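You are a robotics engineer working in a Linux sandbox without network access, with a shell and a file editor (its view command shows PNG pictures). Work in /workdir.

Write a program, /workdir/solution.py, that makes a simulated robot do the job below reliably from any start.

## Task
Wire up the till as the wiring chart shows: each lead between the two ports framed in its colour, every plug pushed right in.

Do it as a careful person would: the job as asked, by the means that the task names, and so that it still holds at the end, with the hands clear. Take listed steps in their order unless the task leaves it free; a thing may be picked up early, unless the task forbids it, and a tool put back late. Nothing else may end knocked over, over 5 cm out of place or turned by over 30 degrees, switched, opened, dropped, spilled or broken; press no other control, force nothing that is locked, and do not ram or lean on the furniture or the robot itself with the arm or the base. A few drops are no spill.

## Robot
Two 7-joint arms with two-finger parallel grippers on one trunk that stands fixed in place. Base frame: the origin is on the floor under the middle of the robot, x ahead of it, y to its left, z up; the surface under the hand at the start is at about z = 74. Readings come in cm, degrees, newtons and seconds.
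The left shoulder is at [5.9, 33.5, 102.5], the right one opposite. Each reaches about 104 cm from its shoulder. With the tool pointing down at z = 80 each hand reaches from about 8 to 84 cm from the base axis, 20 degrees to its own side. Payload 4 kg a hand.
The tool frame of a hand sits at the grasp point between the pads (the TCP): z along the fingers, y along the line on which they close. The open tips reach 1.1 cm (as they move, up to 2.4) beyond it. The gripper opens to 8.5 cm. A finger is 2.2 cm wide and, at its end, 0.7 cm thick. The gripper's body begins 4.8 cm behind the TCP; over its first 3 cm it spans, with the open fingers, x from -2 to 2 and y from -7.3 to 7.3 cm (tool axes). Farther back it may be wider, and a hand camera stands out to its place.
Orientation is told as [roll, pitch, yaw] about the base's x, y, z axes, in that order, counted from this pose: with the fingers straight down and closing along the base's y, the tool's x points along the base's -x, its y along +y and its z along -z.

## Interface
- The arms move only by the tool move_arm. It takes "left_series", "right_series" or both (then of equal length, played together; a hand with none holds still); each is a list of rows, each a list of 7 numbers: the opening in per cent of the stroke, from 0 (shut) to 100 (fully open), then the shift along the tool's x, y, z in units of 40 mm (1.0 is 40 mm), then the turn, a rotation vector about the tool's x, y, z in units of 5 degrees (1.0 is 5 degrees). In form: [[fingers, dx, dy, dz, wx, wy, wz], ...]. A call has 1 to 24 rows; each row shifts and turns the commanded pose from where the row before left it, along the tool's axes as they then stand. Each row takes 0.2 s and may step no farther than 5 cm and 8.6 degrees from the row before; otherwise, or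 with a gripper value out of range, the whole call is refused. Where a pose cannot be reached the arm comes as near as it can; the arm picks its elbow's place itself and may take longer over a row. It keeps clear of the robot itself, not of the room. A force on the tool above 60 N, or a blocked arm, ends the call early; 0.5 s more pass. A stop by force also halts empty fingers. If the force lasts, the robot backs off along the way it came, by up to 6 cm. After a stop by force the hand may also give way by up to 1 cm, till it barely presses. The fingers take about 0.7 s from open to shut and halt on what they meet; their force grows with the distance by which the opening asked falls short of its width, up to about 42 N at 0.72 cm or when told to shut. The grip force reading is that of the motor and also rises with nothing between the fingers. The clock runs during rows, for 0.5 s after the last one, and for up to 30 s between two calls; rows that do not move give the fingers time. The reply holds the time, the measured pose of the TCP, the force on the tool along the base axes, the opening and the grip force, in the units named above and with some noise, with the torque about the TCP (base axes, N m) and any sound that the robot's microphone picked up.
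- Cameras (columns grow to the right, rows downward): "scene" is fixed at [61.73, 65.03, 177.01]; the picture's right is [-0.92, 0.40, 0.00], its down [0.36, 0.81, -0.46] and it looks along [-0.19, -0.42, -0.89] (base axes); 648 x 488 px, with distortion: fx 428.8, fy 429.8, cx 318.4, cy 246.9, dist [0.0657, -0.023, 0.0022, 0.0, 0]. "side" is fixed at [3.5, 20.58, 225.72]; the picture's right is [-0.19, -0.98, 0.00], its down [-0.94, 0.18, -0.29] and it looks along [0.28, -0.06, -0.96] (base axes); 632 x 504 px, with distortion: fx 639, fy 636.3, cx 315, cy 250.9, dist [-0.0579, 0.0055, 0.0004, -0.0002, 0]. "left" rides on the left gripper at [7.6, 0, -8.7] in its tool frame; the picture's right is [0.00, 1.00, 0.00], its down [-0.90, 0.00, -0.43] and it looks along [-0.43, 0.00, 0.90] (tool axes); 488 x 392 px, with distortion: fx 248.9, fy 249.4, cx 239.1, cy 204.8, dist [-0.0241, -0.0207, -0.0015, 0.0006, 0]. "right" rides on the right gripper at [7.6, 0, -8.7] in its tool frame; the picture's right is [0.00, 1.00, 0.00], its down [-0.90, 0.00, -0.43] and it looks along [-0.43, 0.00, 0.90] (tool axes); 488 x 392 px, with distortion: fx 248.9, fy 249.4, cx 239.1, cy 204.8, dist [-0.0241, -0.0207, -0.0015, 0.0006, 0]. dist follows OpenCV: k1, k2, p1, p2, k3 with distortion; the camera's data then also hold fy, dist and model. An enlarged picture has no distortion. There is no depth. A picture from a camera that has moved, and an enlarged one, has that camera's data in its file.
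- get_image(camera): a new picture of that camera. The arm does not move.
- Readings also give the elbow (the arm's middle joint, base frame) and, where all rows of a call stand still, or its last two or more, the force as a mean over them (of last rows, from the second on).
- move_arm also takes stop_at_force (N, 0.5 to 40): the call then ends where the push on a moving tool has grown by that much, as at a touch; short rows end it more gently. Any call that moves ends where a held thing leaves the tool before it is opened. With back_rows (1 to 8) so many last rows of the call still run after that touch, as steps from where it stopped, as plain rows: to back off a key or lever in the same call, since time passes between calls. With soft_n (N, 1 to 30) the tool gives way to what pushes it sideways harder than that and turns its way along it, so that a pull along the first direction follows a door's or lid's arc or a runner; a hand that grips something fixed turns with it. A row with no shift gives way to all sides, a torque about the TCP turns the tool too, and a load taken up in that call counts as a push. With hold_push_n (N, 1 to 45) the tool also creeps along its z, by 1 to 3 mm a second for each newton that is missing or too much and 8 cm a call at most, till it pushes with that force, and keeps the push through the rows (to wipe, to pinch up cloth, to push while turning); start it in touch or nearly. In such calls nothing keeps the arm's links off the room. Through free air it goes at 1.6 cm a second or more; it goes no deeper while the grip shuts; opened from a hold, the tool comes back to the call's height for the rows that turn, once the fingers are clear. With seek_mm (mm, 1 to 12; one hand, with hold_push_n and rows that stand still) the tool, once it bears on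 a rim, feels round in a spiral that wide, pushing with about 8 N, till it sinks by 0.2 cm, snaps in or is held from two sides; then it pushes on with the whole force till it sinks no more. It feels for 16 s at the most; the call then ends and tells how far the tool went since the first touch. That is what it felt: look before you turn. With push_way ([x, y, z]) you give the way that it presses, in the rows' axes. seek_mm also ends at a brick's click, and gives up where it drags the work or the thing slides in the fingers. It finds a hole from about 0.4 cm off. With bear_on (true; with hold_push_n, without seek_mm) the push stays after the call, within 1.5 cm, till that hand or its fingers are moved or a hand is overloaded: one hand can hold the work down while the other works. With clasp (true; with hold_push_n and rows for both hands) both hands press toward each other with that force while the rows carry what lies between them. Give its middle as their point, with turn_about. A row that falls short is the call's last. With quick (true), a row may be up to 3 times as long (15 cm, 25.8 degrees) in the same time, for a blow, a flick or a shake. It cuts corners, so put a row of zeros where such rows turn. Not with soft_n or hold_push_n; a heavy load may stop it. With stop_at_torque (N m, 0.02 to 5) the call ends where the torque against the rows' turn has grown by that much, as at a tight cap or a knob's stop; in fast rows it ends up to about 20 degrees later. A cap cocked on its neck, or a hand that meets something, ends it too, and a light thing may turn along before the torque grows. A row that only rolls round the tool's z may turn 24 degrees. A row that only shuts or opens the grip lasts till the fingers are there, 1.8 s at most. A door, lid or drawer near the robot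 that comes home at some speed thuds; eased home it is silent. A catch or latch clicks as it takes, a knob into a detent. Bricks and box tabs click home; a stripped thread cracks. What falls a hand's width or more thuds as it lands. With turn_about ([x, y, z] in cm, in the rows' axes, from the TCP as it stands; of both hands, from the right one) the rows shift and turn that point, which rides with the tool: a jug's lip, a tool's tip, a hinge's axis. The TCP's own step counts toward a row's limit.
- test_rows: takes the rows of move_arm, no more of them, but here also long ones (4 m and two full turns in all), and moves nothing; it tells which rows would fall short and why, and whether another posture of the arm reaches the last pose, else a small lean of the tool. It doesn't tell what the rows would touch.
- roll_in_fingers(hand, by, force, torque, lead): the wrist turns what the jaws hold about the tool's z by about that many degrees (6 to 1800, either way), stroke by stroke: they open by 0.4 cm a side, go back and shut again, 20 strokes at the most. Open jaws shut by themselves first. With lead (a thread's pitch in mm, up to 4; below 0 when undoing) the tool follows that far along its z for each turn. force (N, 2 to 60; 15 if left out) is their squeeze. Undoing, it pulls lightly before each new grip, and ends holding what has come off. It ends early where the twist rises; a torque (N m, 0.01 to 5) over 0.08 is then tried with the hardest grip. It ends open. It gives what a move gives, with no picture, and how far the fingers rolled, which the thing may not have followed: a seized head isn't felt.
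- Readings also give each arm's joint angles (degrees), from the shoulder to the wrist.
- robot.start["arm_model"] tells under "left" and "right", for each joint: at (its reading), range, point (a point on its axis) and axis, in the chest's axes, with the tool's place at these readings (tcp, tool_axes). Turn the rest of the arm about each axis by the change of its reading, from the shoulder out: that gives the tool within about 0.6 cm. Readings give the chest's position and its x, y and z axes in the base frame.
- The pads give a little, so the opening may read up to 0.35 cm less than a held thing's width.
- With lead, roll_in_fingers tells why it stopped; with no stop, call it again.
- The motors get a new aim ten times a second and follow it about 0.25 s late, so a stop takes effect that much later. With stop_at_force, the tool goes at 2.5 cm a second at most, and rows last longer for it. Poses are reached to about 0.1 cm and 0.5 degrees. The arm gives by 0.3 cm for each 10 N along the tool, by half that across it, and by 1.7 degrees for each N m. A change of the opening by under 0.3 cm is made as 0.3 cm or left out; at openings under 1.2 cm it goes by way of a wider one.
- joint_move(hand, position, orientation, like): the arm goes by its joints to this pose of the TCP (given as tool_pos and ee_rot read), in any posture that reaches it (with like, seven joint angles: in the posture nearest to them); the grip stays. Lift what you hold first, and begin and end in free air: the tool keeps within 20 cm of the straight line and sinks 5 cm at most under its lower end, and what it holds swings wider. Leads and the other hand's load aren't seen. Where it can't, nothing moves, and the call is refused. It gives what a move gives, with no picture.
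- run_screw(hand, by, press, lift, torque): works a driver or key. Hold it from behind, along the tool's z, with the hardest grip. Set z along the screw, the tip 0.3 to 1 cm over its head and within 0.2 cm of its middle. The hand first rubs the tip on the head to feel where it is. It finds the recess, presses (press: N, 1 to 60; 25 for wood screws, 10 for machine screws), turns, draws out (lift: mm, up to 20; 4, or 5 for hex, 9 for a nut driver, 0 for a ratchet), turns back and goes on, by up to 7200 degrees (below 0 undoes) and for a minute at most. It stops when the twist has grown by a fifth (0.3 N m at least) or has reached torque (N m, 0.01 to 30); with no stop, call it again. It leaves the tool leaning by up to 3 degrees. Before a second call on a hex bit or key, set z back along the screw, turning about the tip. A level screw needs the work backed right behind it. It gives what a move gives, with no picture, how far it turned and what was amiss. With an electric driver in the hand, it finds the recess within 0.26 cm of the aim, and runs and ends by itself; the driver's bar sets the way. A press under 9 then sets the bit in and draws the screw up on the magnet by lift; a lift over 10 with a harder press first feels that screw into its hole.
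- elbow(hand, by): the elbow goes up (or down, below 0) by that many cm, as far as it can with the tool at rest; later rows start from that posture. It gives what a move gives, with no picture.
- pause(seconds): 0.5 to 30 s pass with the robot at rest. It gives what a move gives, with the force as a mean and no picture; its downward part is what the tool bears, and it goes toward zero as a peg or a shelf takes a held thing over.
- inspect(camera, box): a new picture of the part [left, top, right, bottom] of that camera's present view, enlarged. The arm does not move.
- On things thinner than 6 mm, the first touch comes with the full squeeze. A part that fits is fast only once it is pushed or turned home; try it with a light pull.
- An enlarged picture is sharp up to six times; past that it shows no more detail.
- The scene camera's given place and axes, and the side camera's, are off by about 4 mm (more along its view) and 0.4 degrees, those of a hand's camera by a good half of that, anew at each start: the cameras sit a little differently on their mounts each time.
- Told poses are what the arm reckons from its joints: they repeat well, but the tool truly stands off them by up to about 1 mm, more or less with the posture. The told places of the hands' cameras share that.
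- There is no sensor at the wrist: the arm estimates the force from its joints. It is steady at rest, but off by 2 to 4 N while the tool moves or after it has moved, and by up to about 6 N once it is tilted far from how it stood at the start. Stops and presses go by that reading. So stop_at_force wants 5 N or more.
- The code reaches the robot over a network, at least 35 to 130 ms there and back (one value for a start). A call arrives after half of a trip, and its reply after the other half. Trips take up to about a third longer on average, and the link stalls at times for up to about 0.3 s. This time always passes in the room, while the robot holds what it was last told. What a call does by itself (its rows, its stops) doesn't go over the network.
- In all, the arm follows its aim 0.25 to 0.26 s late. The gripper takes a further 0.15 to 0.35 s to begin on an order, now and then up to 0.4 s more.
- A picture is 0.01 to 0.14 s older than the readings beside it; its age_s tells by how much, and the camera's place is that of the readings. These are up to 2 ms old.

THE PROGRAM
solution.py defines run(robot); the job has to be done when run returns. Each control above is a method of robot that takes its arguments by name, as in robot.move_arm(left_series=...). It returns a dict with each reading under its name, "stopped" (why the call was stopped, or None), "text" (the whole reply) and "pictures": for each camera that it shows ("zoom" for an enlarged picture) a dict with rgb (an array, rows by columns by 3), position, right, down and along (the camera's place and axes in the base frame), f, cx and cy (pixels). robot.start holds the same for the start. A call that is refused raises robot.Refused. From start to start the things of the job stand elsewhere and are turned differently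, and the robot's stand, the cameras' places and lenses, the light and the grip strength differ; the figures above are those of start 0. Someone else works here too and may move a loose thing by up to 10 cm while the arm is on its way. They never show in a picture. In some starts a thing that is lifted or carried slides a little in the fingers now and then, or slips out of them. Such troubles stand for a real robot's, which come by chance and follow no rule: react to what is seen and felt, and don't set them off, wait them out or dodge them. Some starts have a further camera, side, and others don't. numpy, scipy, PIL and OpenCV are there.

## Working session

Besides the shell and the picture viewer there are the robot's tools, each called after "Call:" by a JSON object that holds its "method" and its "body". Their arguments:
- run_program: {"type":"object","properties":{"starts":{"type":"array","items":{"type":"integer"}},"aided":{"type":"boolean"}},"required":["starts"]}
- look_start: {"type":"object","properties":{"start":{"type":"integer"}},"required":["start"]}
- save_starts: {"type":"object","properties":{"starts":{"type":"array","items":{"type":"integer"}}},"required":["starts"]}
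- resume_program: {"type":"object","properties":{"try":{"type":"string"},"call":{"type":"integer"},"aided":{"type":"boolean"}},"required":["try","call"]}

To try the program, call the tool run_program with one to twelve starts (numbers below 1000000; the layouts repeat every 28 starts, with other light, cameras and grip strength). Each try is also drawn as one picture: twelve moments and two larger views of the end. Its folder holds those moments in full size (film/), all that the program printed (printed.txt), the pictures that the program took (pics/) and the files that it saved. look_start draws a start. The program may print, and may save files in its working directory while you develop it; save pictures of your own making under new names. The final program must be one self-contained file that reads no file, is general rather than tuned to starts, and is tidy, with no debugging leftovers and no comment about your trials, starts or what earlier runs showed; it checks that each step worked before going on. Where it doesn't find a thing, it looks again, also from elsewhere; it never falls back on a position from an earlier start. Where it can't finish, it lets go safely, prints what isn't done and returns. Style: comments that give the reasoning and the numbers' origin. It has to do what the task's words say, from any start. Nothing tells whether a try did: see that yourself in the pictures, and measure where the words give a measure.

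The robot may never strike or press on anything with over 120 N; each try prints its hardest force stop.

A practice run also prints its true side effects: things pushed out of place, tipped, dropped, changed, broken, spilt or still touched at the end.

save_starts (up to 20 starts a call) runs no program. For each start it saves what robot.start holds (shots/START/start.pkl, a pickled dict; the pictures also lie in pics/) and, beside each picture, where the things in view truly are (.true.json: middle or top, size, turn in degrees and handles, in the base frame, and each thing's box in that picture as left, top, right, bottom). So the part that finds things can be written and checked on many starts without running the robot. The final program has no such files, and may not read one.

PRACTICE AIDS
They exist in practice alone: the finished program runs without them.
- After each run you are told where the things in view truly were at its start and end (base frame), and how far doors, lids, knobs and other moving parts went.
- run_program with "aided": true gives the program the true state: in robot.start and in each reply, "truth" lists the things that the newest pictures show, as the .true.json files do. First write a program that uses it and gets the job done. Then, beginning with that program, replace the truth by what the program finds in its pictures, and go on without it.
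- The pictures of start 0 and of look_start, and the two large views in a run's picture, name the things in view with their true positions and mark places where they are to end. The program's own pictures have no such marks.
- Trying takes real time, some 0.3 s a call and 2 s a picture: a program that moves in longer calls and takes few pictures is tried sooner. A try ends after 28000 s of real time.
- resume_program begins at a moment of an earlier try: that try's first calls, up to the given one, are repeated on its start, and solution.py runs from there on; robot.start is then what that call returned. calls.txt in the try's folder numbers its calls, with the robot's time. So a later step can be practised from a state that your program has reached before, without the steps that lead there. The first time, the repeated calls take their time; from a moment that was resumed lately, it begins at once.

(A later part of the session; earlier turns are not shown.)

```bash
cd /workdir && ls && wc -l src/*.py && cat src/a_vision.py | sed -n 1,420p
```

```text
__pycache__
an.py
build.sh
kin.py
lg.py
lib0.py
lp.py
meas.py
meas2.py
meas3.py
mont.py
o1.py
o2.py
o3.py
o4.py
o5.py
o6.py
o7.py
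ortho.py
pics
pk.py
r1.py
runs
sh.py
shots
solution.py
solution_v2a.py
src
src_v1
src_v2
src_v3a
start0
sv.py
t1.py
t2.py
t3.py
t4.py
t5.py
undef.py
v1.py
view
  617 src/a_vision.py
  194 src/b_hand.py
  280 src/c_bench.py
  637 src/d_job.py
   87 src/z_dev.py
 1815 total
"""Wire up the till: five leads, ten plugs, each into a port framed in its colour.

Lengths are in cm, angles in degrees and forces in N; places are in the base frame.
"""
from contextlib import suppress
from dataclasses import dataclass
from itertools import product

import cv2
import numpy as np
from scipy import ndimage
from scipy.spatial.transform import Rotation

# ---------------------------------------------------------------- the things


@dataclass(frozen=True)
class Kind:
    """A lead's plug and the socket that takes it."""
    width: float    # of the plug's body, as it lies
    height: float
    tip: float      # length of the metal part
    socket: tuple   # half width and half height of the grey line round the socket
    round: bool


# Sizes of the parts, measured in enlarged pictures.
KINDS = {
    'white': Kind(1.3, 1.3, 1.0, (0.355, 0.355), True),
    'red': Kind(1.2, 1.2, 1.4, (0.255, 0.255), True),
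    'green': Kind(1.8, 1.1, 0.9, (0.69, 0.315), False),
    'blue': Kind(1.7, 1.4, 1.3, (0.68, 0.49), False),
    'yellow': Kind(1.8, 1.1, 0.9, (0.69, 0.315), False),
}
BODY = 3.2          # length of every plug's body
ROUNDING = 0.2      # radius of its edges
SLEEVE = 1.0        # length of the cone between body and cord
FRAME = (1.4, 1.1)  # half width and half height of a port's frame, to the middle of the line
PORT_HEIGHT = 4.0   # of every socket's middle over the table
UP = np.array([0.0, 0.0, 1.0])


def turned(roll, pitch, yaw):
    return Rotation.from_euler('xyz', [roll, pitch, yaw], degrees=True).as_matrix()


def heading(yaw):
    return np.array([np.cos(np.radians(yaw)), np.sin(np.radians(yaw)), 0.0])


def wrapped(angle):
    return (angle + 180.0) % 360.0 - 180.0


def yaw_of(way):
    return np.degrees(np.arctan2(way[1], way[0]))


def backed(pose, by, up=0.0):
    """The pose drawn back along its own heading, and raised."""
    return pose + np.r_[up * UP - by * heading(pose[5]), 0, 0, 0]


def placed(pose, points):
    """Points of a thing in the base frame; a pose is [x, y, z, roll, pitch, yaw]."""
    return np.asarray(points) @ turned(*pose[3:]).T + pose[:3]


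# ---------------------------------------------------------------- pictures


class View:
    """A picture with its camera. `shift` corrects the camera's told place."""

    def __init__(self, picture, shift=0.0):
        self.rgb = np.asarray(picture['rgb'], np.float32)
        self.origin = np.asarray(picture['position'], float) + shift
        self.axes = np.array([picture['right'], picture['down'], picture['along']], float)
        self.focal = np.array([picture['f'], picture.get('fy', picture['f'])], float)
        self.centre = np.array([picture['cx'], picture['cy']], float)
        self.dist = picture.get('dist')

    def project(self, points):
        """Pixels of points; those behind the camera or far aside get -1000."""
        local = (np.asarray(points) - self.origin) @ self.axes.T
        depth = np.maximum(local[..., 2], 1e-3)
        x, y = local[..., 0] / depth, local[..., 1] / depth
        r2 = x * x + y * y
        if self.dist is not None:
            k1, k2, p1, p2 = self.dist[:4]
            gain = 1 + k1 * r2 + k2 * r2 * r2
            x, y = (x * gain + 2 * p1 * x * y + p2 * (r2 + 2 * x * x),
                    y * gain + 2 * p2 * x * y + p1 * (r2 + 2 * y * y))
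        pixels = np.stack([x, y], -1) * self.focal + self.centre
        # The lens model folds back on itself well outside the picture's corners.
        return np.where((r2 < 2.5)[..., None], pixels, -1000.0)

    def scale(self, points):
        """Pixels to the cm at these points."""
        return self.focal[0] / ((np.asarray(points) - self.origin) @ self.axes[2])

    def shows(self, pixels, margin=1):
        rows, columns = self.rgb.shape[:2]
        u, v = pixels[..., 0], pixels[..., 1]
        return (u >= margin) & (u < columns - 1 - margin) & (v >= margin) & (v < rows - 1 - margin)


def read(image, pixels):
    """The image's values at fractional pixels, 0 outside it."""
    return ndimage.map_coordinates(image, [pixels[..., 1], pixels[..., 0]], order=1)


def fit(view, pose, slack, outline, locate, reaches):
    """Move a thing's pose till its outline lies on what the picture shows.

    outline(pose) gives points of the thing, the way across the line at each (in the picture)
    and how far out from the point the line lies. locate(pixels, ways, scales, reach) tells by
    how many pixels the line is really off, or nan. `slack` tells how far each of the pose's six
    numbers is likely to be off; 0 holds it. Returns the pose and, for each point, whether it
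    was found within 0.04 cm of its place.
    """
    prior, slack = np.array(pose, float), np.asarray(slack, float)
    pose, free = prior.copy(), np.flatnonzero(slack)
    for reach in reaches:
        points, ways, radii = outline(pose)
        scales = view.scale(placed(pose, points))
        pixels = view.project(placed(pose, points)) + ways * (radii * scales)[:, None]
        offsets = locate(pixels, ways, scales, reach)
        found = np.isfinite(offsets) & view.shows(pixels, 2)
        seen = (pixels * ways).sum(1) + np.where(found, offsets, 0.0)

        def misses(trial):
            there = placed(trial, points)
            return (seen - (view.project(there) * ways).sum(1)) / scales - radii * view.scale(there) / scales

        for step in range(8):
            miss = misses(pose)
            slope = np.stack([(miss - misses(pose + 1e-3 * np.eye(6)[i])) / 1e-3 for i in free], 1)
            # Cauchy weights, narrowed step by step, so that stray edges lose their say.
            width = max(0.02, reach * 0.6 ** step)
            weight = found / (1 + (miss / width) ** 2) / 0.04 ** 2
            pull = slack[free] ** -2.0
            pose[free] += np.linalg.solve(slope.T @ (slope * weight[:, None]) + np.diag(pull),
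                                          slope.T @ (weight * miss) + pull * (prior - pose)[free])
    return pose, found & (np.abs(misses(pose)) < 0.04)


def across(view, pose, points, tangents):
    """Unit vectors in the picture, square to the lines through these points."""
    run = view.project(placed(pose, points + 0.01 * tangents)) - view.project(placed(pose, points))
    return run[:, ::-1] * [1, -1] / (np.linalg.norm(run, axis=1, keepdims=True) + 1e-9)


def peaks(response, least):
    """A `locate` for fit(): the middle of the strongest response(pixels, ways, scales) in reach."""
    def locate(pixels, ways, scales, reach):
        ticks = np.arange(-reach - 0.15, reach + 0.151, 0.01)
        steps = ticks * scales[:, None]
        profile = response(pixels[:, None] + steps[..., None] * ways[:, None], ways[:, None], scales[:, None])
        best = np.where(np.abs(ticks) <= reach, profile, -np.inf).argmax(1)[:, None]
        top = np.take_along_axis(profile, best, 1)
        over = profile - top / 2
        dips = np.cumsum(over <= 0, 1)
        hump = np.maximum(over, 0) * (dips == np.take_along_axis(dips, best, 1)) + 1e-12
        return np.where(top[:, 0] > least, (hump * steps).sum(1) / hump.sum(1), np.nan)
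    return locate


def falling(image):
    """Response to an edge where the image falls, going outward."""
    smooth = cv2.GaussianBlur(image, (0, 0), 1.0)
    return lambda pixels, ways, scales: read(smooth, pixels - ways) - read(smooth, pixels + ways)


def ridge(image, scale):
    """Response to a light line up to 0.2 cm wide: how far it stands over both its sides."""
    smooth = cv2.GaussianBlur(image, (0, 0), max(0.5, 0.045 * scale))

    def response(pixels, ways, scales):
        aside = ways * np.maximum(0.17 * scales, 2.0)[..., None]
        left, middle, right = (read(smooth, pixels + k * aside) for k in (-1, 0, 1))
        return middle - np.maximum(left, right)
    return response


# ---------------------------------------------------------------- colours


def table_colour(view, table):
    """The table's colour in this picture: most of what lies short of the devices is table."""
    x, y = np.meshgrid(np.arange(-4.0, 14.0, 0.5), np.arange(-20.0, 20.0, 0.5))
    pixels = view.project(np.stack([x + view.origin[0], y + view.origin[1], 0 * x + table], -1))
    u, v = pixels[view.shows(pixels)].astype(int).T
    colours = view.rgb[v, u]
    return np.median(colours[colours[:, 1] > 0.6 * np.percentile(colours[:, 1], 80)], axis=0)


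def tints(rgb, white):
    """Red and blue over green, as logarithms, against a reference colour.

    Taking them against the table's colour cancels the camera's colour cast and exposure.
    The 8 keeps the grain of dark pixels from passing for colour.
    """
    logs = np.log((rgb + 8.0) / (white + 8.0))
    return logs[..., 0] - logs[..., 1], logs[..., 2] - logs[..., 1]


def lead_colours(view, white):
    """For each lead, an image that is about 1 where a pixel has its colour and 0 elsewhere.

    Tints of the leads against the table (red, blue): white -0.08, 0.17; red 0.84, 0.13;
    green -0.91, -0.27; blue -0.48, 0.71; yellow 0.08, -1.0.
    """
    rgb = cv2.GaussianBlur(view.rgb, (0, 0), 0.8)
    # The lamp's sheen tints the table a third as much as the white lead, so each pixel is set
    # against the bare table around it; `white` stands in where there is none.
    bare = ((np.hypot(*tints(rgb, white)) < 0.11) & ((rgb / white).max(-1) > 0.55)).astype(np.float32)[..., None]
    white = (cv2.blur(rgb * bare, (61, 61)) + 0.02 * white) / (cv2.blur(bare, (61, 61))[..., None] + 0.02)
    red, blue = tints(rgb, white)
    light = (rgb / white).max(-1)
    scores = {
        'white': np.minimum((blue - 0.3 * red) / 0.19, (light - 0.45) / 0.4),
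        'red': red / 0.84,
        'green': (-red - 1.2 * np.maximum(blue, 0)) / 0.9,
        'blue': np.minimum(-red / 0.4, blue / 0.75),
        'yellow': -blue - 0.5 * np.maximum(-red, 0),
    }
    coloured = np.max([scores[c] for c in scores if c != 'white'], axis=0)
    scores['white'] = np.minimum(scores['white'], 2.0 - 4.0 * ndimage.maximum_filter(coloured, 3))
    return {colour: np.clip(score, 0, 1).astype(np.float32) for colour, score in scores.items()}


class Sight:
    """A hand's picture, sorted into the leads' colours."""

    def __init__(self, view, white):
        self.view, self.masks = view, lead_colours(view, white)

    def sees(self, points):
        """Whether points are in the picture and above the finger tips, which begin 4 degrees under its axis."""
        local = (points - self.view.origin) @ self.view.axes.T
        return self.view.shows(self.view.project(points), 3) & (local[..., 1] < 0.07 * local[..., 2])

    def amount(self, colours, points):
        """How strongly any of these colours shows at each point."""
        pixels = self.view.project(points)
        return np.max([read(self.masks[colour], pixels) for colour in colours], axis=0)


class Overview:
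    """Several sights, read as one."""

    def __init__(self, sights):
        self.sights = sights

    def sees(self, points):
        return np.any([sight.sees(points) for sight in self.sights], axis=0)

    def amount(self, colours, points):
        """As a Sight's, each point taken from the nearest camera that sees it."""
        ranges = np.array([np.where(sight.sees(points), np.linalg.norm(points - sight.view.origin, axis=-1), np.inf)
                           for sight in self.sights])
        amounts = np.array([sight.amount(colours, points) for sight in self.sights]) * np.isfinite(ranges)
        return np.take_along_axis(amounts, ranges.argmin(0)[None], 0)[0]


def other_than(colour):
    """The other leads' colours. A blue lead's blurred rim looks white, so there white is left out."""
    return [other for other in KINDS if other != colour and (colour, other) != ('blue', 'white')]


# ---------------------------------------------------------------- ports
# A port's pose: its middle on the device's face, with x pointing into the device.


def rectangle(half_width, half_height, count):
    """Points and tangents on the four sides, `count` to a side, corners left out."""
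    t = np.linspace(-0.75, 0.75, count)
    zero, one = 0 * t, 0 * t + 1
    points = [np.stack([zero, t * half_width, s * one * half_height], 1) for s in (1, -1)]
    points += [np.stack([zero, s * one * half_width, t * half_height], 1) for s in (1, -1)]
    return np.concatenate(points), np.repeat([[0.0, 1.0, 0.0], [0.0, 0.0, 1.0]], 2 * count, axis=0)


def socket_line(kind):
    if not kind.round:
        return rectangle(*kind.socket, 8)
    angle = np.linspace(0, 2 * np.pi, 32, endpoint=False)
    cos, sin = np.cos(angle), np.sin(angle)
    return kind.socket[0] * np.stack([0 * cos, cos, sin], 1), np.stack([0 * cos, -sin, cos], 1)


def line_match(view, response, pose, lines, shifts):
    """How well each point of the lines lies on a light line, for each shift of the pose."""
    points, tangents = lines
    there = placed(pose, points)
    ways = across(view, pose, points, tangents)
    return np.maximum(response(view.project(there + shifts[:, None]), ways, view.scale(there)), 0)


def frame_colour(view, pose, white):
    """The colour of a frame, from what its line adds to the face around it."""
    def mean(grow):
        pixels = view.project(placed(pose, rectangle(FRAME[0] + grow, FRAME[1] + grow, 8)[0]))
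        return np.median([read(view.rgb[..., c], pixels) for c in range(3)], axis=1)
    added = np.maximum(mean(0.0) - 0.7 * mean(-0.35), 0) / white
    typical = {'white': (1, 1.1, 1.3), 'red': (1, 0.15, 0.1), 'green': (0.2, 1, 0.45),
               'blue': (0.05, 0.3, 1), 'yellow': (1, 0.85, 0)}
    return max(typical, key=lambda c: added @ typical[c] / np.linalg.norm(typical[c]))


def find_frames(view, table, white, x_range, y_range):
    """Rough poses and scores of the port frames in a region, the clearest first.

    All ports are at one height, so a frame is tried at each place on that level, at several
    turns. Its score is that of its weakest side, which lettering and keys can't fake.
    """
    value = view.rgb.max(-1) / white.max()
    x, y = np.meshgrid(np.arange(*x_range, 0.15), np.arange(*y_range, 0.1), indexing='ij')
    places = np.stack([x, y, 0 * x + table + PORT_HEIGHT], -1)
    pixels = view.project(places)
    # A frame stands on a dark face, and the lightest pixel near its middle is on its line.
    dark = read(cv2.blur(value, (9, 9)), pixels) < 0.55
    best, turn = np.zeros(x.shape), np.zeros(x.shape)
    for strip in np.array_split(np.arange(x.shape[1]), max(1, x.shape[1] // 60)):
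        where = np.zeros(x.shape, bool)
        where[:, strip] = (dark & view.shows(pixels, 5))[:, strip]
        if not where.any():
            continue
        middle = places[where].mean(0)
        response = ridge(value, view.scale(middle))
        for yaw in range(-24, 25, 8):
            match = line_match(view, response, np.r_[middle, 0, 0, yaw], rectangle(*FRAME, 4), places[where] - middle)
            score = np.sqrt(match).reshape(-1, 4, 4).mean(2).min(1)
            turn[where] = np.where(score > best[where], yaw, turn[where])
            best[where] = np.maximum(score, best[where])
    # Frames are 3 cm wide, so two of them are never nearer than that.
    tops = (best == ndimage.maximum_filter(best, (41, 55))) & (best > 0.08)
    order = np.argsort(-best[tops])
    return [(np.r_[place, 0, 0, yaw], score) for place, yaw, score
            in zip(places[tops][order], turn[tops][order], best[tops][order])]


def fit_port(view, pose, kind, slack, part=1.0, search=(0.6, 0.5)):
    """A port's exact pose from an enlarged picture, and the share of its lines that was seen.

    `part` below 1 uses the socket and only the middle of the frame's top and bottom, which is
    what shows between the fingers. Without a kind, the frame alone is used.
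    """
    points, tangents = rectangle(*FRAME, 12)
    if part < 1:
        points, tangents = points[:24] * [1, part, 1], tangents[:24]
    if kind:
        points, tangents = (np.concatenate(pair) for pair in zip((points, tangents), socket_line(kind)))
    value = view.rgb.max(-1)
    value = value / (np.median(read(value, view.project(placed(pose, points)))) + 30)
    response = ridge(value, view.scale(pose[:3]))
    depth, side = np.meshgrid(np.arange(-search[0], search[0], 0.06), np.arange(-search[1], search[1], 0.04))
    shifts = np.stack([depth.ravel(), side.ravel(), 0 * side.ravel()], 1) @ turned(*pose[3:]).T
    match = np.sqrt(line_match(view, response, pose, (points, tangents), shifts)).mean(1)
    start = pose + np.r_[shifts[match.argmax()], 0, 0, 0]

    pose, seen = fit(view, start, slack, lambda p: (points, across(view, p, points, tangents), np.zeros(len(points))),
                     peaks(response, 0.04), (0.25, 0.12, 0.08))
    return pose, seen.mean()


# ---------------------------------------------------------------- fingers

CHECK_OPENING = 50  # per cent, at which the fingers serve as a target for the camera
PAD = 1.1           # half a finger's width
TIP_FLAT = 0.88     # half the width of its end, between the rounded corners
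TIP_AT_CHECK = 2.33 # of the finger tips beyond the TCP at that opening


def camera_error(view, tool, gap):
    """How far a hand's camera sits from its told place, in the tool's axes, or None.

    The fingers are where the joints say, so whatever shift puts their outline on the picture is
    the camera's. Their inner faces and tips stand dark against the table.
    """
    t = np.linspace(0, 1, 10)[:, None]
    points, tangents = [], []
    for side in (1, -1):
        y = side * gap / 2
        for start, end in (([TIP_FLAT, y + side * 0.55, TIP_AT_CHECK], [TIP_FLAT, y + side * 0.15, TIP_AT_CHECK]),
                           ([0.5, y, TIP_AT_CHECK], [-0.4, y, TIP_AT_CHECK]),
                           ([-PAD, y, TIP_AT_CHECK - 0.8], [-PAD, y, TIP_AT_CHECK - 2.2])):
            points.append(start + t * np.subtract(end, start))
            tangents.append(0 * t + side * np.subtract(start, end))
    points, tangents = np.concatenate(points), np.concatenate(tangents)
    ways = across(view, tool, points, tangents)
    darkness = -np.log(view.rgb[..., 0] + 40)
    edge = falling(darkness)
    # The mount is off by a few mm, which is many pixels here: try a grid first.
    grid = np.mgrid[-0.7:0.71:0.05, -0.7:0.71:0.05, -0.6:0.61:0.15].reshape(3, -1).T @ view.axes
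    pixels = view.project(placed(tool, points) + grid[:, None])
    contrast = read(darkness, pixels - 4 * ways) - read(darkness, pixels + 4 * ways)
    start = tool + np.r_[grid[np.clip(contrast, 0, 0.25).mean(1).argmax()], 0, 0, 0]
    pose, seen = fit(view, start, (1, 1, 1, 0, 0, 0), lambda p: (points, ways, np.zeros(len(points))),
                     peaks(edge, 0.04), (0.15, 0.08))
    if seen.reshape(6, -1).mean(1).min() < 0.3 or seen.mean() < 0.6:
        return None
    return (tool - pose)[:3] @ turned(*tool[3:])


# ---------------------------------------------------------------- plugs
# A plug's pose: the middle of its body's front, with x along the tip.


def flat(along, aside):
    """A grid of points in a plug's middle plane."""
    return np.array([[x, y, 0.0] for x in along for y in aside])


def find_plugs(sight, colour, table, places):
    """Rough poses and scores of the plugs lying at any of these places, the clearest first.

    A plug is a block of its colour with none of it on either side, and a cord at one end only.
    """
```

```bash
cd /workdir && cat src/a_vision.py | sed -n 420,620p; cat src/b_hand.py
```

```text
    """
    view, kind, mask = sight.view, KINDS[colour], sight.masks[colour]
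    places = np.c_[places, np.full(len(places), table + kind.height / 2)]
    thick = cv2.GaussianBlur(mask, (0, 0), 0.25 * view.focal[0] / (view.origin[2] - table))
    places = places[(read(thick, view.project(places)) > 0.5) & sight.sees(places)]
    if not len(places):
        return []
    length = np.linspace(-1.3, 1.3, 6)
    parts = (flat(length, (-0.33 * kind.width, 0, 0.33 * kind.width)),
             flat(length, (-kind.width / 2 - 0.55, kind.width / 2 + 0.55)),
             flat((-2.1, -2.5, -2.9, -3.3), (0,)),
             flat((2.3, 2.8, 3.3), (0,)))
    yaws = np.arange(-180, 180, 6.0)
    scores = []
    for yaw in yaws:
        body, flanks, cord, ahead = (read(mask, view.project(places[:, None] + part @ turned(0, 0, yaw).T)).mean(1)
                                     for part in parts)
        scores.append((body - 0.6 * flanks + 0.25 * (cord - ahead)) * (body > 0.55))
    best, turn = np.max(scores, 0), yaws[np.argmax(scores, 0)]
    found = []
    while best.max() > 0.6:
        i = best.argmax()
        axes = turned(0, 0, turn[i])
        # Metal tips and the rims of blue things are tinted like the white lead, but darker.
        body, flanks = (read(view.rgb[..., 0], view.project(places[i] + part @ axes.T)) for part in parts[:2])
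        if colour != 'white' or np.percentile(body, 70) > 0.85 * np.median(flanks):
            # Where other things lie about the plug, only following the cord tells its front from its rear.
            ways = [backed(np.r_[places[i], 0, 0, wrapped(turn[i] + flip)], -BODY / 2) for flip in (0, 180)]
            cords = [sight.amount([colour], trace_cord(sight, colour, way, table, 5.0)).sum() for way in ways]
            found.append((ways[int(cords[1] > cords[0] + 1.0)], best[i]))
        apart = np.abs((places - places[i]) @ axes)
        best[(apart[:, 0] < 4.0) & (apart[:, 1] < kind.width * 0.9)] = 0
    return found


def plug_corners(kind):
    """Centres of the eight balls whose hull is the plug's body."""
    y, z = kind.width / 2 - ROUNDING, kind.height / 2 - ROUNDING
    return np.array([[x, sy * y, sz * z] for x in (-ROUNDING, ROUNDING - BODY) for sy in (1, -1) for sz in (1, -1)])


def plug_outline(view, pose, kind):
    """Points along the silhouette of a plug's body and sleeve, as fit() wants them."""
    corners = plug_corners(kind)
    pixels = view.project(placed(pose, corners))
    ring = cv2.convexHull(pixels.astype(np.float32), returnPoints=False).ravel()
    points, tangents = [], []
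    for a, b in zip(corners[ring], corners[np.roll(ring, -1)]):
        count = max(2, int(np.linalg.norm(b - a) / 0.12))
        points.append(a + np.linspace(0, 1, count)[:, None] * (b - a))
        tangents.append(np.tile(b - a, (count, 1)))
    points, tangents = np.concatenate(points), np.concatenate(tangents)
    # The sleeve covers the middle of the rear edge.
    keep = (points[:, 0] > 0.3 - BODY) | (np.abs(points[:, 1]) > 0.45)
    points, tangents = points[keep], tangents[keep]
    ways = across(view, pose, points, tangents)
    ways *= np.sign(((view.project(placed(pose, points)) - pixels.mean(0)) * ways).sum(1))[:, None]
    # The sleeve narrows from 0.8 to 0.55 cm, and its end is a step down to the cord.
    back = np.linspace(0.6, 0.9, 4)
    axis = np.tile(flat(-BODY - back * SLEEVE, (0,)), (2, 1))
    sides = across(view, pose, axis, np.repeat([[1.0, 0, 0], [-1.0, 0, 0]], len(back), axis=0))
    return (np.concatenate([points, axis]), np.concatenate([ways, sides]),
            np.concatenate([np.full(len(points), ROUNDING), np.tile(0.4 - 0.125 * back, 2)]))


def fit_plug(sight, colour, pose, slack, reaches=(0.4, 0.2, 0.1)):
    """A plug's exact pose from its silhouette, and the share of the silhouette that fits."""
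    pose, seen = fit(sight.view, pose, slack, lambda p: plug_outline(sight.view, p, KINDS[colour]),
                     peaks(falling(sight.masks[colour]), 0.08), reaches)
    return pose, seen.mean()


def front_edge(sight, colour, pose):
    """How far ahead of this pose a plug's top really ends.

    It is where the colour first fades, going forward; the frame beyond has the same colour.
    """
    kind, along = KINDS[colour], np.arange(-1.8, 2.0, 0.04)
    lanes = flat(along, (-0.3 * kind.width, 0.3 * kind.width)) + kind.height / 2 * UP
    profile = sight.amount([colour], placed(pose, lanes)).reshape(-1, 2).mean(1)
    faded = along[profile < 0.6 * np.median(profile[:15])]
    return faded[0] if len(faded) else 0.0


# ---------------------------------------------------------------- cords

CORD = 0.4          # its thickness
CORD_LENGTH = 48.0  # from sleeve to sleeve
CORD_STEP = 0.5     # between the points of a traced cord


def trace_cord(sight, colour, plug, table, most=CORD_LENGTH):
    """Points along the cord from a plug's sleeve on, as far as it shows.

    Many guesses creep along at once. Each gains on the lead's colour, holds its own under
    another cord and loses on bare table and in bends.
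    """
    bends = np.radians([-16, -9, -4, 0, 4, 9, 16])
    starts = placed(plug, flat([-BODY - SLEEVE], (-0.3, 0, 0.3)))
    paths, angles, scores = starts[:, None], np.full(3, np.radians(plug[5] + 180)), np.zeros(3)
    best, best_score = paths[1], 0.0
    for length in np.arange(CORD_STEP, most, CORD_STEP):
        angle = (angles[:, None] + bends).ravel()
        parent = np.repeat(np.arange(len(paths)), len(bends))
        points = paths[parent, -1] + CORD_STEP * np.stack([np.cos(angle), np.sin(angle), 0 * angle], 1)
        # From a seated plug the cord sinks to the table within 12 cm.
        points[:, 2] = table + CORD / 2 + (plug[2] - table - CORD / 2) * np.cos(np.pi / 2 * min(length / 12, 1)) ** 2
        shown = np.maximum(sight.amount([colour], points) - 0.2, 0.15 * sight.amount(other_than(colour), points) - 0.2)
        score = scores[parent] + np.where(sight.sees(points), shown, -0.2) - np.tile(2 * bends ** 2, len(paths))
        order = np.argsort(-score)
        cells = np.round(np.c_[points[order, :2] / 0.15, angle[order] / 0.1])
        keep = order[np.sort(np.unique(cells, axis=0, return_index=True)[1])][:120]
        paths, angles, scores = np.concatenate([paths[parent[keep]], points[keep, None]], 1), angle[keep], score[keep]
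        if scores[0] > best_score:
            best, best_score = paths[0], scores[0]
        elif scores[0] < best_score - 2.5:
            break
    return best


def lying_over(sight, colour, cord):
    """For each lead that lies across a traced cord, the lengths along the cord at which it does.

    The upper cord's colour runs unbroken over the whole width of the lower one.
    """
    steps = np.arange(0, len(cord) - 1, 0.2)
    points = np.stack([np.interp(steps, np.arange(len(cord)), column) for column in cord.T], 1)
    if len(points) < 2:
        return {}
    aside = np.cross(UP, np.gradient(points, axis=0)) / (0.2 * CORD_STEP)
    lanes = points + np.array([-0.2, -0.1, 0, 0.1, 0.2])[:, None, None] * aside
    own = sight.amount([colour], lanes)
    over = {other: (sight.amount([other], lanes) - own).min(0) for other in other_than(colour)}
    return {other: CORD_STEP * steps[lead > 0.15] for other, lead in over.items() if (lead > 0.15).any()}


def find_cord(sight, colour, pose):
    """The straight piece of cord nearest to a pose on it, or None."""
    piece = flat(np.linspace(-1.5, 1.5, 13), (-0.17, 0, 0.17))
    aside = np.arange(-2.5, 2.5, 0.04)
    shifts = flat([0], aside) @ turned(*pose[3:]).T
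    yaws = pose[5] + np.arange(-30, 31, 3)
    scores = np.array([sight.amount([colour], placed(np.r_[pose[:5], yaw], piece) + shifts[:, None]).mean(1)
                       for yaw in yaws])
    scores = ndimage.gaussian_filter(scores, (1, 2)) - 0.05 * np.abs(aside)
    i, j = np.unravel_index(scores.argmax(), scores.shape)
    return np.r_[pose[:3] + shifts[j], 0, 0, yaws[i]] if scores[i, j] > 0.35 else None


def turning(cord):
    """By how much a traced cord turns to the left in all."""
    run = np.diff(cord, axis=0)
    return np.degrees(np.diff(np.unwrap(np.arctan2(run[:, 1], run[:, 0]))).sum())


# ---------------------------------------------------------------- room for the fingers

CROWDED = 0.015  # a cord right across the fingers' room takes up 0.15 of it


def finger_room(back, width):
    """Points in the room that open fingers need, `back` behind a pose on a lead of this width.

    That is a strip on each side, as high as a cord may hang, and what lies between the strips.
    """
    along = -back + np.arange(-1.3, 1.31, 0.1)
    aside = width / 2 + np.arange(0.1, 1.31, 0.1)
    strips = [flat(along, np.r_[aside, -aside]) + height * UP for height in (-0.2, 1.0, 2.2)]
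    return np.concatenate(strips + [flat(along, np.arange(-0.5, 0.51, 0.1) * width) + 0.4 * UP])


def wedge_room(back, aside):
    """Points in the room that shut fingers need to come down to the top of a plug, or beside it."""
    column = flat(-back + np.arange(-1.2, 1.21, 0.1), aside + np.arange(-0.9, 0.91, 0.1))
    return np.concatenate([column + height * UP for height in (0.9, 1.8, 2.7)])


def crowding(sight, colours, pose, room):
    """The share of a room that leads of these colours take up."""
    return np.mean(sight.amount(colours, placed(pose, room)) > 0.5) if colours else 0.0


def close_crowding(sight, colour, pose, room, width):
    """The same for all leads. Seen from close behind, a lead's own colour well to its side is a loop of its cord."""
    outer = room[np.abs(room[:, 1]) > width / 2 + 0.45]
    own = crowding(sight, [colour], pose, outer) * len(outer) / len(room) if len(outer) else 0.0
    return crowding(sight, other_than(colour), pose, room) + own


def covered(sight, colour, pose, back):
    """The share of a held plug's top, between the pads, that another lead hides."""
    kind = KINDS[colour]
    along = np.arange(max(-back - 1.0, 0.3 - BODY), 1.0 - back, 0.1)
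    points = placed(pose, flat(along, np.linspace(-0.35, 0.35, 9) * kind.width) + kind.height / 2 * UP)
    # Sheen can pass for white, so a white cord counts only where the plug's own colour is gone.
    coloured = sight.amount([other for other in other_than(colour) if other != 'white'], points) > 0.5
    white = (sight.amount(['white'], points) > 0.4) & (sight.amount([colour], points) < 0.25)
    return np.mean(coloured | white)


# ---------------------------------------------------------------- the hands

FINGERS_DOWN = np.diag([-1.0, 1.0, -1.0])
STROKE = 8.55  # cm at an opening of 100 per cent
# Elbow up, wrist clear of its limits: the posture in which the whole table top is in reach.
HOME_JOINTS = [-10, 20, -10, 80, 5, 85, 150]


class Trouble(Exception):
    """A step didn't work; the caller looks again and tries anew."""


@dataclass
class Tool:
    """A pose of the TCP."""
    place: np.ndarray
    axes: np.ndarray

    @classmethod
    def at(cls, place, pitch, yaw):
        """Fingers down, leaning forward by -pitch, the hand's front facing along yaw."""
        return cls(np.array(place, float), turned(0, pitch, yaw) @ FINGERS_DOWN)

    def shifted(self, by):
        return Tool(self.place + by, self.axes)

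    def at_height(self, z):
        return self.shifted((z - self.place[2]) * UP)

    def pose(self):
        return np.r_[self.place, Rotation.from_matrix(self.axes).as_euler('xyz', degrees=True)]

    def turn_to(self, other):
        """Rotation vector in degrees, in this tool's axes."""
        return Rotation.from_matrix(self.axes.T @ other.axes).as_rotvec(degrees=True)

    def row_to(self, other, opening):
        shift = (other.place - self.place) @ self.axes
        return [float(v) for v in (opening, *(shift / 4.0), *(self.turn_to(other) / 5.0))]


def hand_outline(gap):
    """Points on the hand's outer edges in the tool's axes, measured in one hand's picture of the other."""
    y = gap / 2
    profile = np.array([[1.1, y + 0.7, 2.4], [1.1, y + 1.3, 1.8], [1.3, y + 1.3, -1.4], [1.4, y + 2.9, -2.0],
                        [1.9, 6.7, -6.8], [3.6, 3.7, -10.0], [3.6, 3.7, -20.0]])
    edge = np.concatenate([np.linspace(a, b, 5) for a, b in zip(profile, profile[1:])])
    fittings = np.array([[-5.2, 1.8, -8.2], [-5.2, 1.8, -11.7], [8.8, 1.5, -8.2], [9.8, 1.5, -10.2]])
    half = np.r_[edge, edge * [-1, 1, 1], fittings]
    return np.r_[half, half * [1, -1, 1]]


class Hand:
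    """One arm with its gripper and camera."""

    def __init__(self, robot, name):
        self.robot, self.name = robot, name
        self.side = 1 if name == 'left' else -1
        self.opening = 100.0
        self.take(robot.start)
        # Rows add to the commanded pose, which under load isn't the measured one, so it is kept here.
        self.aim = self.tool
        self.lens = robot.start['pictures'][name]
        first = View(self.lens)
        self.mount = (first.origin - self.tool.place) @ self.tool.axes
        self.mount_axes = first.axes @ self.tool.axes
        self.mount_error = np.zeros(3)
        # The statement's figure, till the ports have given the height as this camera sees it.
        self.table = 74.0
        self.white = table_colour(first, self.table)

    def take(self, reply):
        self.tool = Tool(np.array(reply[self.name + '_tool_pos'], float),
                         turned(*reply[self.name + '_ee_rot']) @ FINGERS_DOWN)
        self.force = np.array(reply[self.name + '_force'], float)
        self.gap = reply[self.name + '_finger_gap']
        self.heard = ' '.join(line for line in reply['text'].splitlines() if line.startswith('heard'))
        self.stopped = reply['stopped']
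        self.slipped = 'left the tool' in str(self.stopped)

    def send(self, rows, **options):
        self.take(self.robot.move_arm(**{self.name + '_series': rows}, **options))

    def move(self, *targets, step=4.0, rest=0, loaded=False, **options):
        """Go through the targets in straight lines, `step` cm to a row, and `rest` rows more.

        Raises Trouble where the arm is stopped or, unless it is `loaded`, falls short.
        """
        rows, here = [], self.aim
        for target in targets:
            start, turn = here, here.turn_to(target)
            count = int(np.ceil(max(np.linalg.norm(target.place - start.place) / step,
                                    np.linalg.norm(turn) / min(8.0, 3.0 * step), 1e-3)))
            for share in np.arange(1, count + 1) / count:
                there = Tool(start.place + share * (target.place - start.place),
                             start.axes @ Rotation.from_rotvec(share * turn, degrees=True).as_matrix())
                rows.append(here.row_to(there, self.opening))
                here = there
        rows += [here.row_to(here, self.opening)] * rest
        for first in range(0, len(rows), 24):
            self.send(rows[first:first + 24], **options)
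            if self.stopped:
                self.aim = self.tool
                raise Trouble(f'the {self.name} arm stopped: {self.stopped}')
        self.aim = here
        if not loaded and (np.linalg.norm(self.tool.place - here.place) > 1.0
                           or np.linalg.norm(self.tool.turn_to(here)) > 3.0):
            self.aim = self.tool
            raise Trouble(f'the {self.name} arm fell short')

    def feel(self, *targets):
        """Move, but stop where something resists.

        The reading jumps by up to 4 N as the arm moves, so a stop at 6 N counts only if the
        next one follows within 3 cm.
        """
        for target in targets:
            stops = []
            while True:
                try:
                    self.move(target, step=2.0, stop_at_force=6.0)
                    break
                except Trouble:
                    if self.slipped or not self.stopped or any(
                            np.linalg.norm(self.tool.place - stop) < 3.0 for stop in stops):
                        raise
                    stops.append(self.tool.place)

    def ease(self):
        """Take the load off the arm."""
        with suppress(Trouble):
            self.move(self.tool, step=0.5, rest=1, loaded=True)

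    def settle(self, target, within):
        """Make up for the joints' friction, which leaves the tool up to 0.1 cm off its aim."""
        for _ in range(4):
            miss, turn = target.place - self.tool.place, self.tool.turn_to(target)
            if np.linalg.norm(miss) < within and np.linalg.norm(turn) < 0.5:
                break
            axes = self.aim.axes @ Rotation.from_rotvec(0.7 * turn, degrees=True).as_matrix()
            self.move(Tool(self.aim.place + 0.7 * miss, axes), rest=1)

    def open_to(self, gap):
        self.opening = float(np.clip(100 * gap / STROKE, 0, 100))
        self.send([self.aim.row_to(self.aim, self.opening)])

    def reaches(self, *targets):
        """Whether straight moves through the targets, from where the tool is, stay in reach."""
        poses = (self.aim,) + targets
        rows = [a.row_to(b, self.opening) for a, b in zip(poses, poses[1:])]
        try:
            return 'fall short' not in self.robot.test_rows(**{self.name + '_series': rows})['text']
        except self.robot.Refused:
            return False

    def swing(self, target, like):
        """Go by the joints, into the posture nearest to `like`; False if the robot won't."""
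        angles = Rotation.from_matrix(target.axes @ FINGERS_DOWN).as_euler('xyz', degrees=True)
        try:
            self.take(self.robot.joint_move(hand=self.name, position=target.place.tolist(),
                                            orientation=angles.tolist(), like=list(like)))
        except self.robot.Refused:
            return False
        self.aim = self.tool
        return not self.stopped

    def view(self, picture):
        """A View of this hand's picture, which also tells where the tool stood."""
        told = View(picture)
        axes = Rotation.from_matrix(told.axes.T @ self.mount_axes).as_matrix()
        view = View(picture, axes @ self.mount_error)
        view.tool = Tool(told.origin - axes @ self.mount, axes)
        return view

    def look(self):
        return self.view(self.robot.get_image(camera=self.name)['pictures'][self.name])

    def pixel_of(self, point):
        right, down, along = self.mount_axes @ self.tool.axes.T
        origin = self.tool.place + self.tool.axes @ (self.mount + self.mount_error)
        return View(dict(self.lens, position=origin, right=right, down=down, along=along)).project(point)

    def zoom(self, point, times):
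        """An enlarged picture round a point, or as nearly so as the camera's view allows."""
        size = np.array(self.lens['rgb'].shape[1::-1])
        half = size / (2 * times)
        middle = np.clip(self.pixel_of(point), half, size - half)
        box = [int(v) for v in (*(middle - half), *(middle + half))]
        return self.view(self.robot.inspect(camera=self.name, box=box)['pictures']['zoom'])

    def sight(self, point, times):
        return Sight(self.zoom(point, times), self.white)
```

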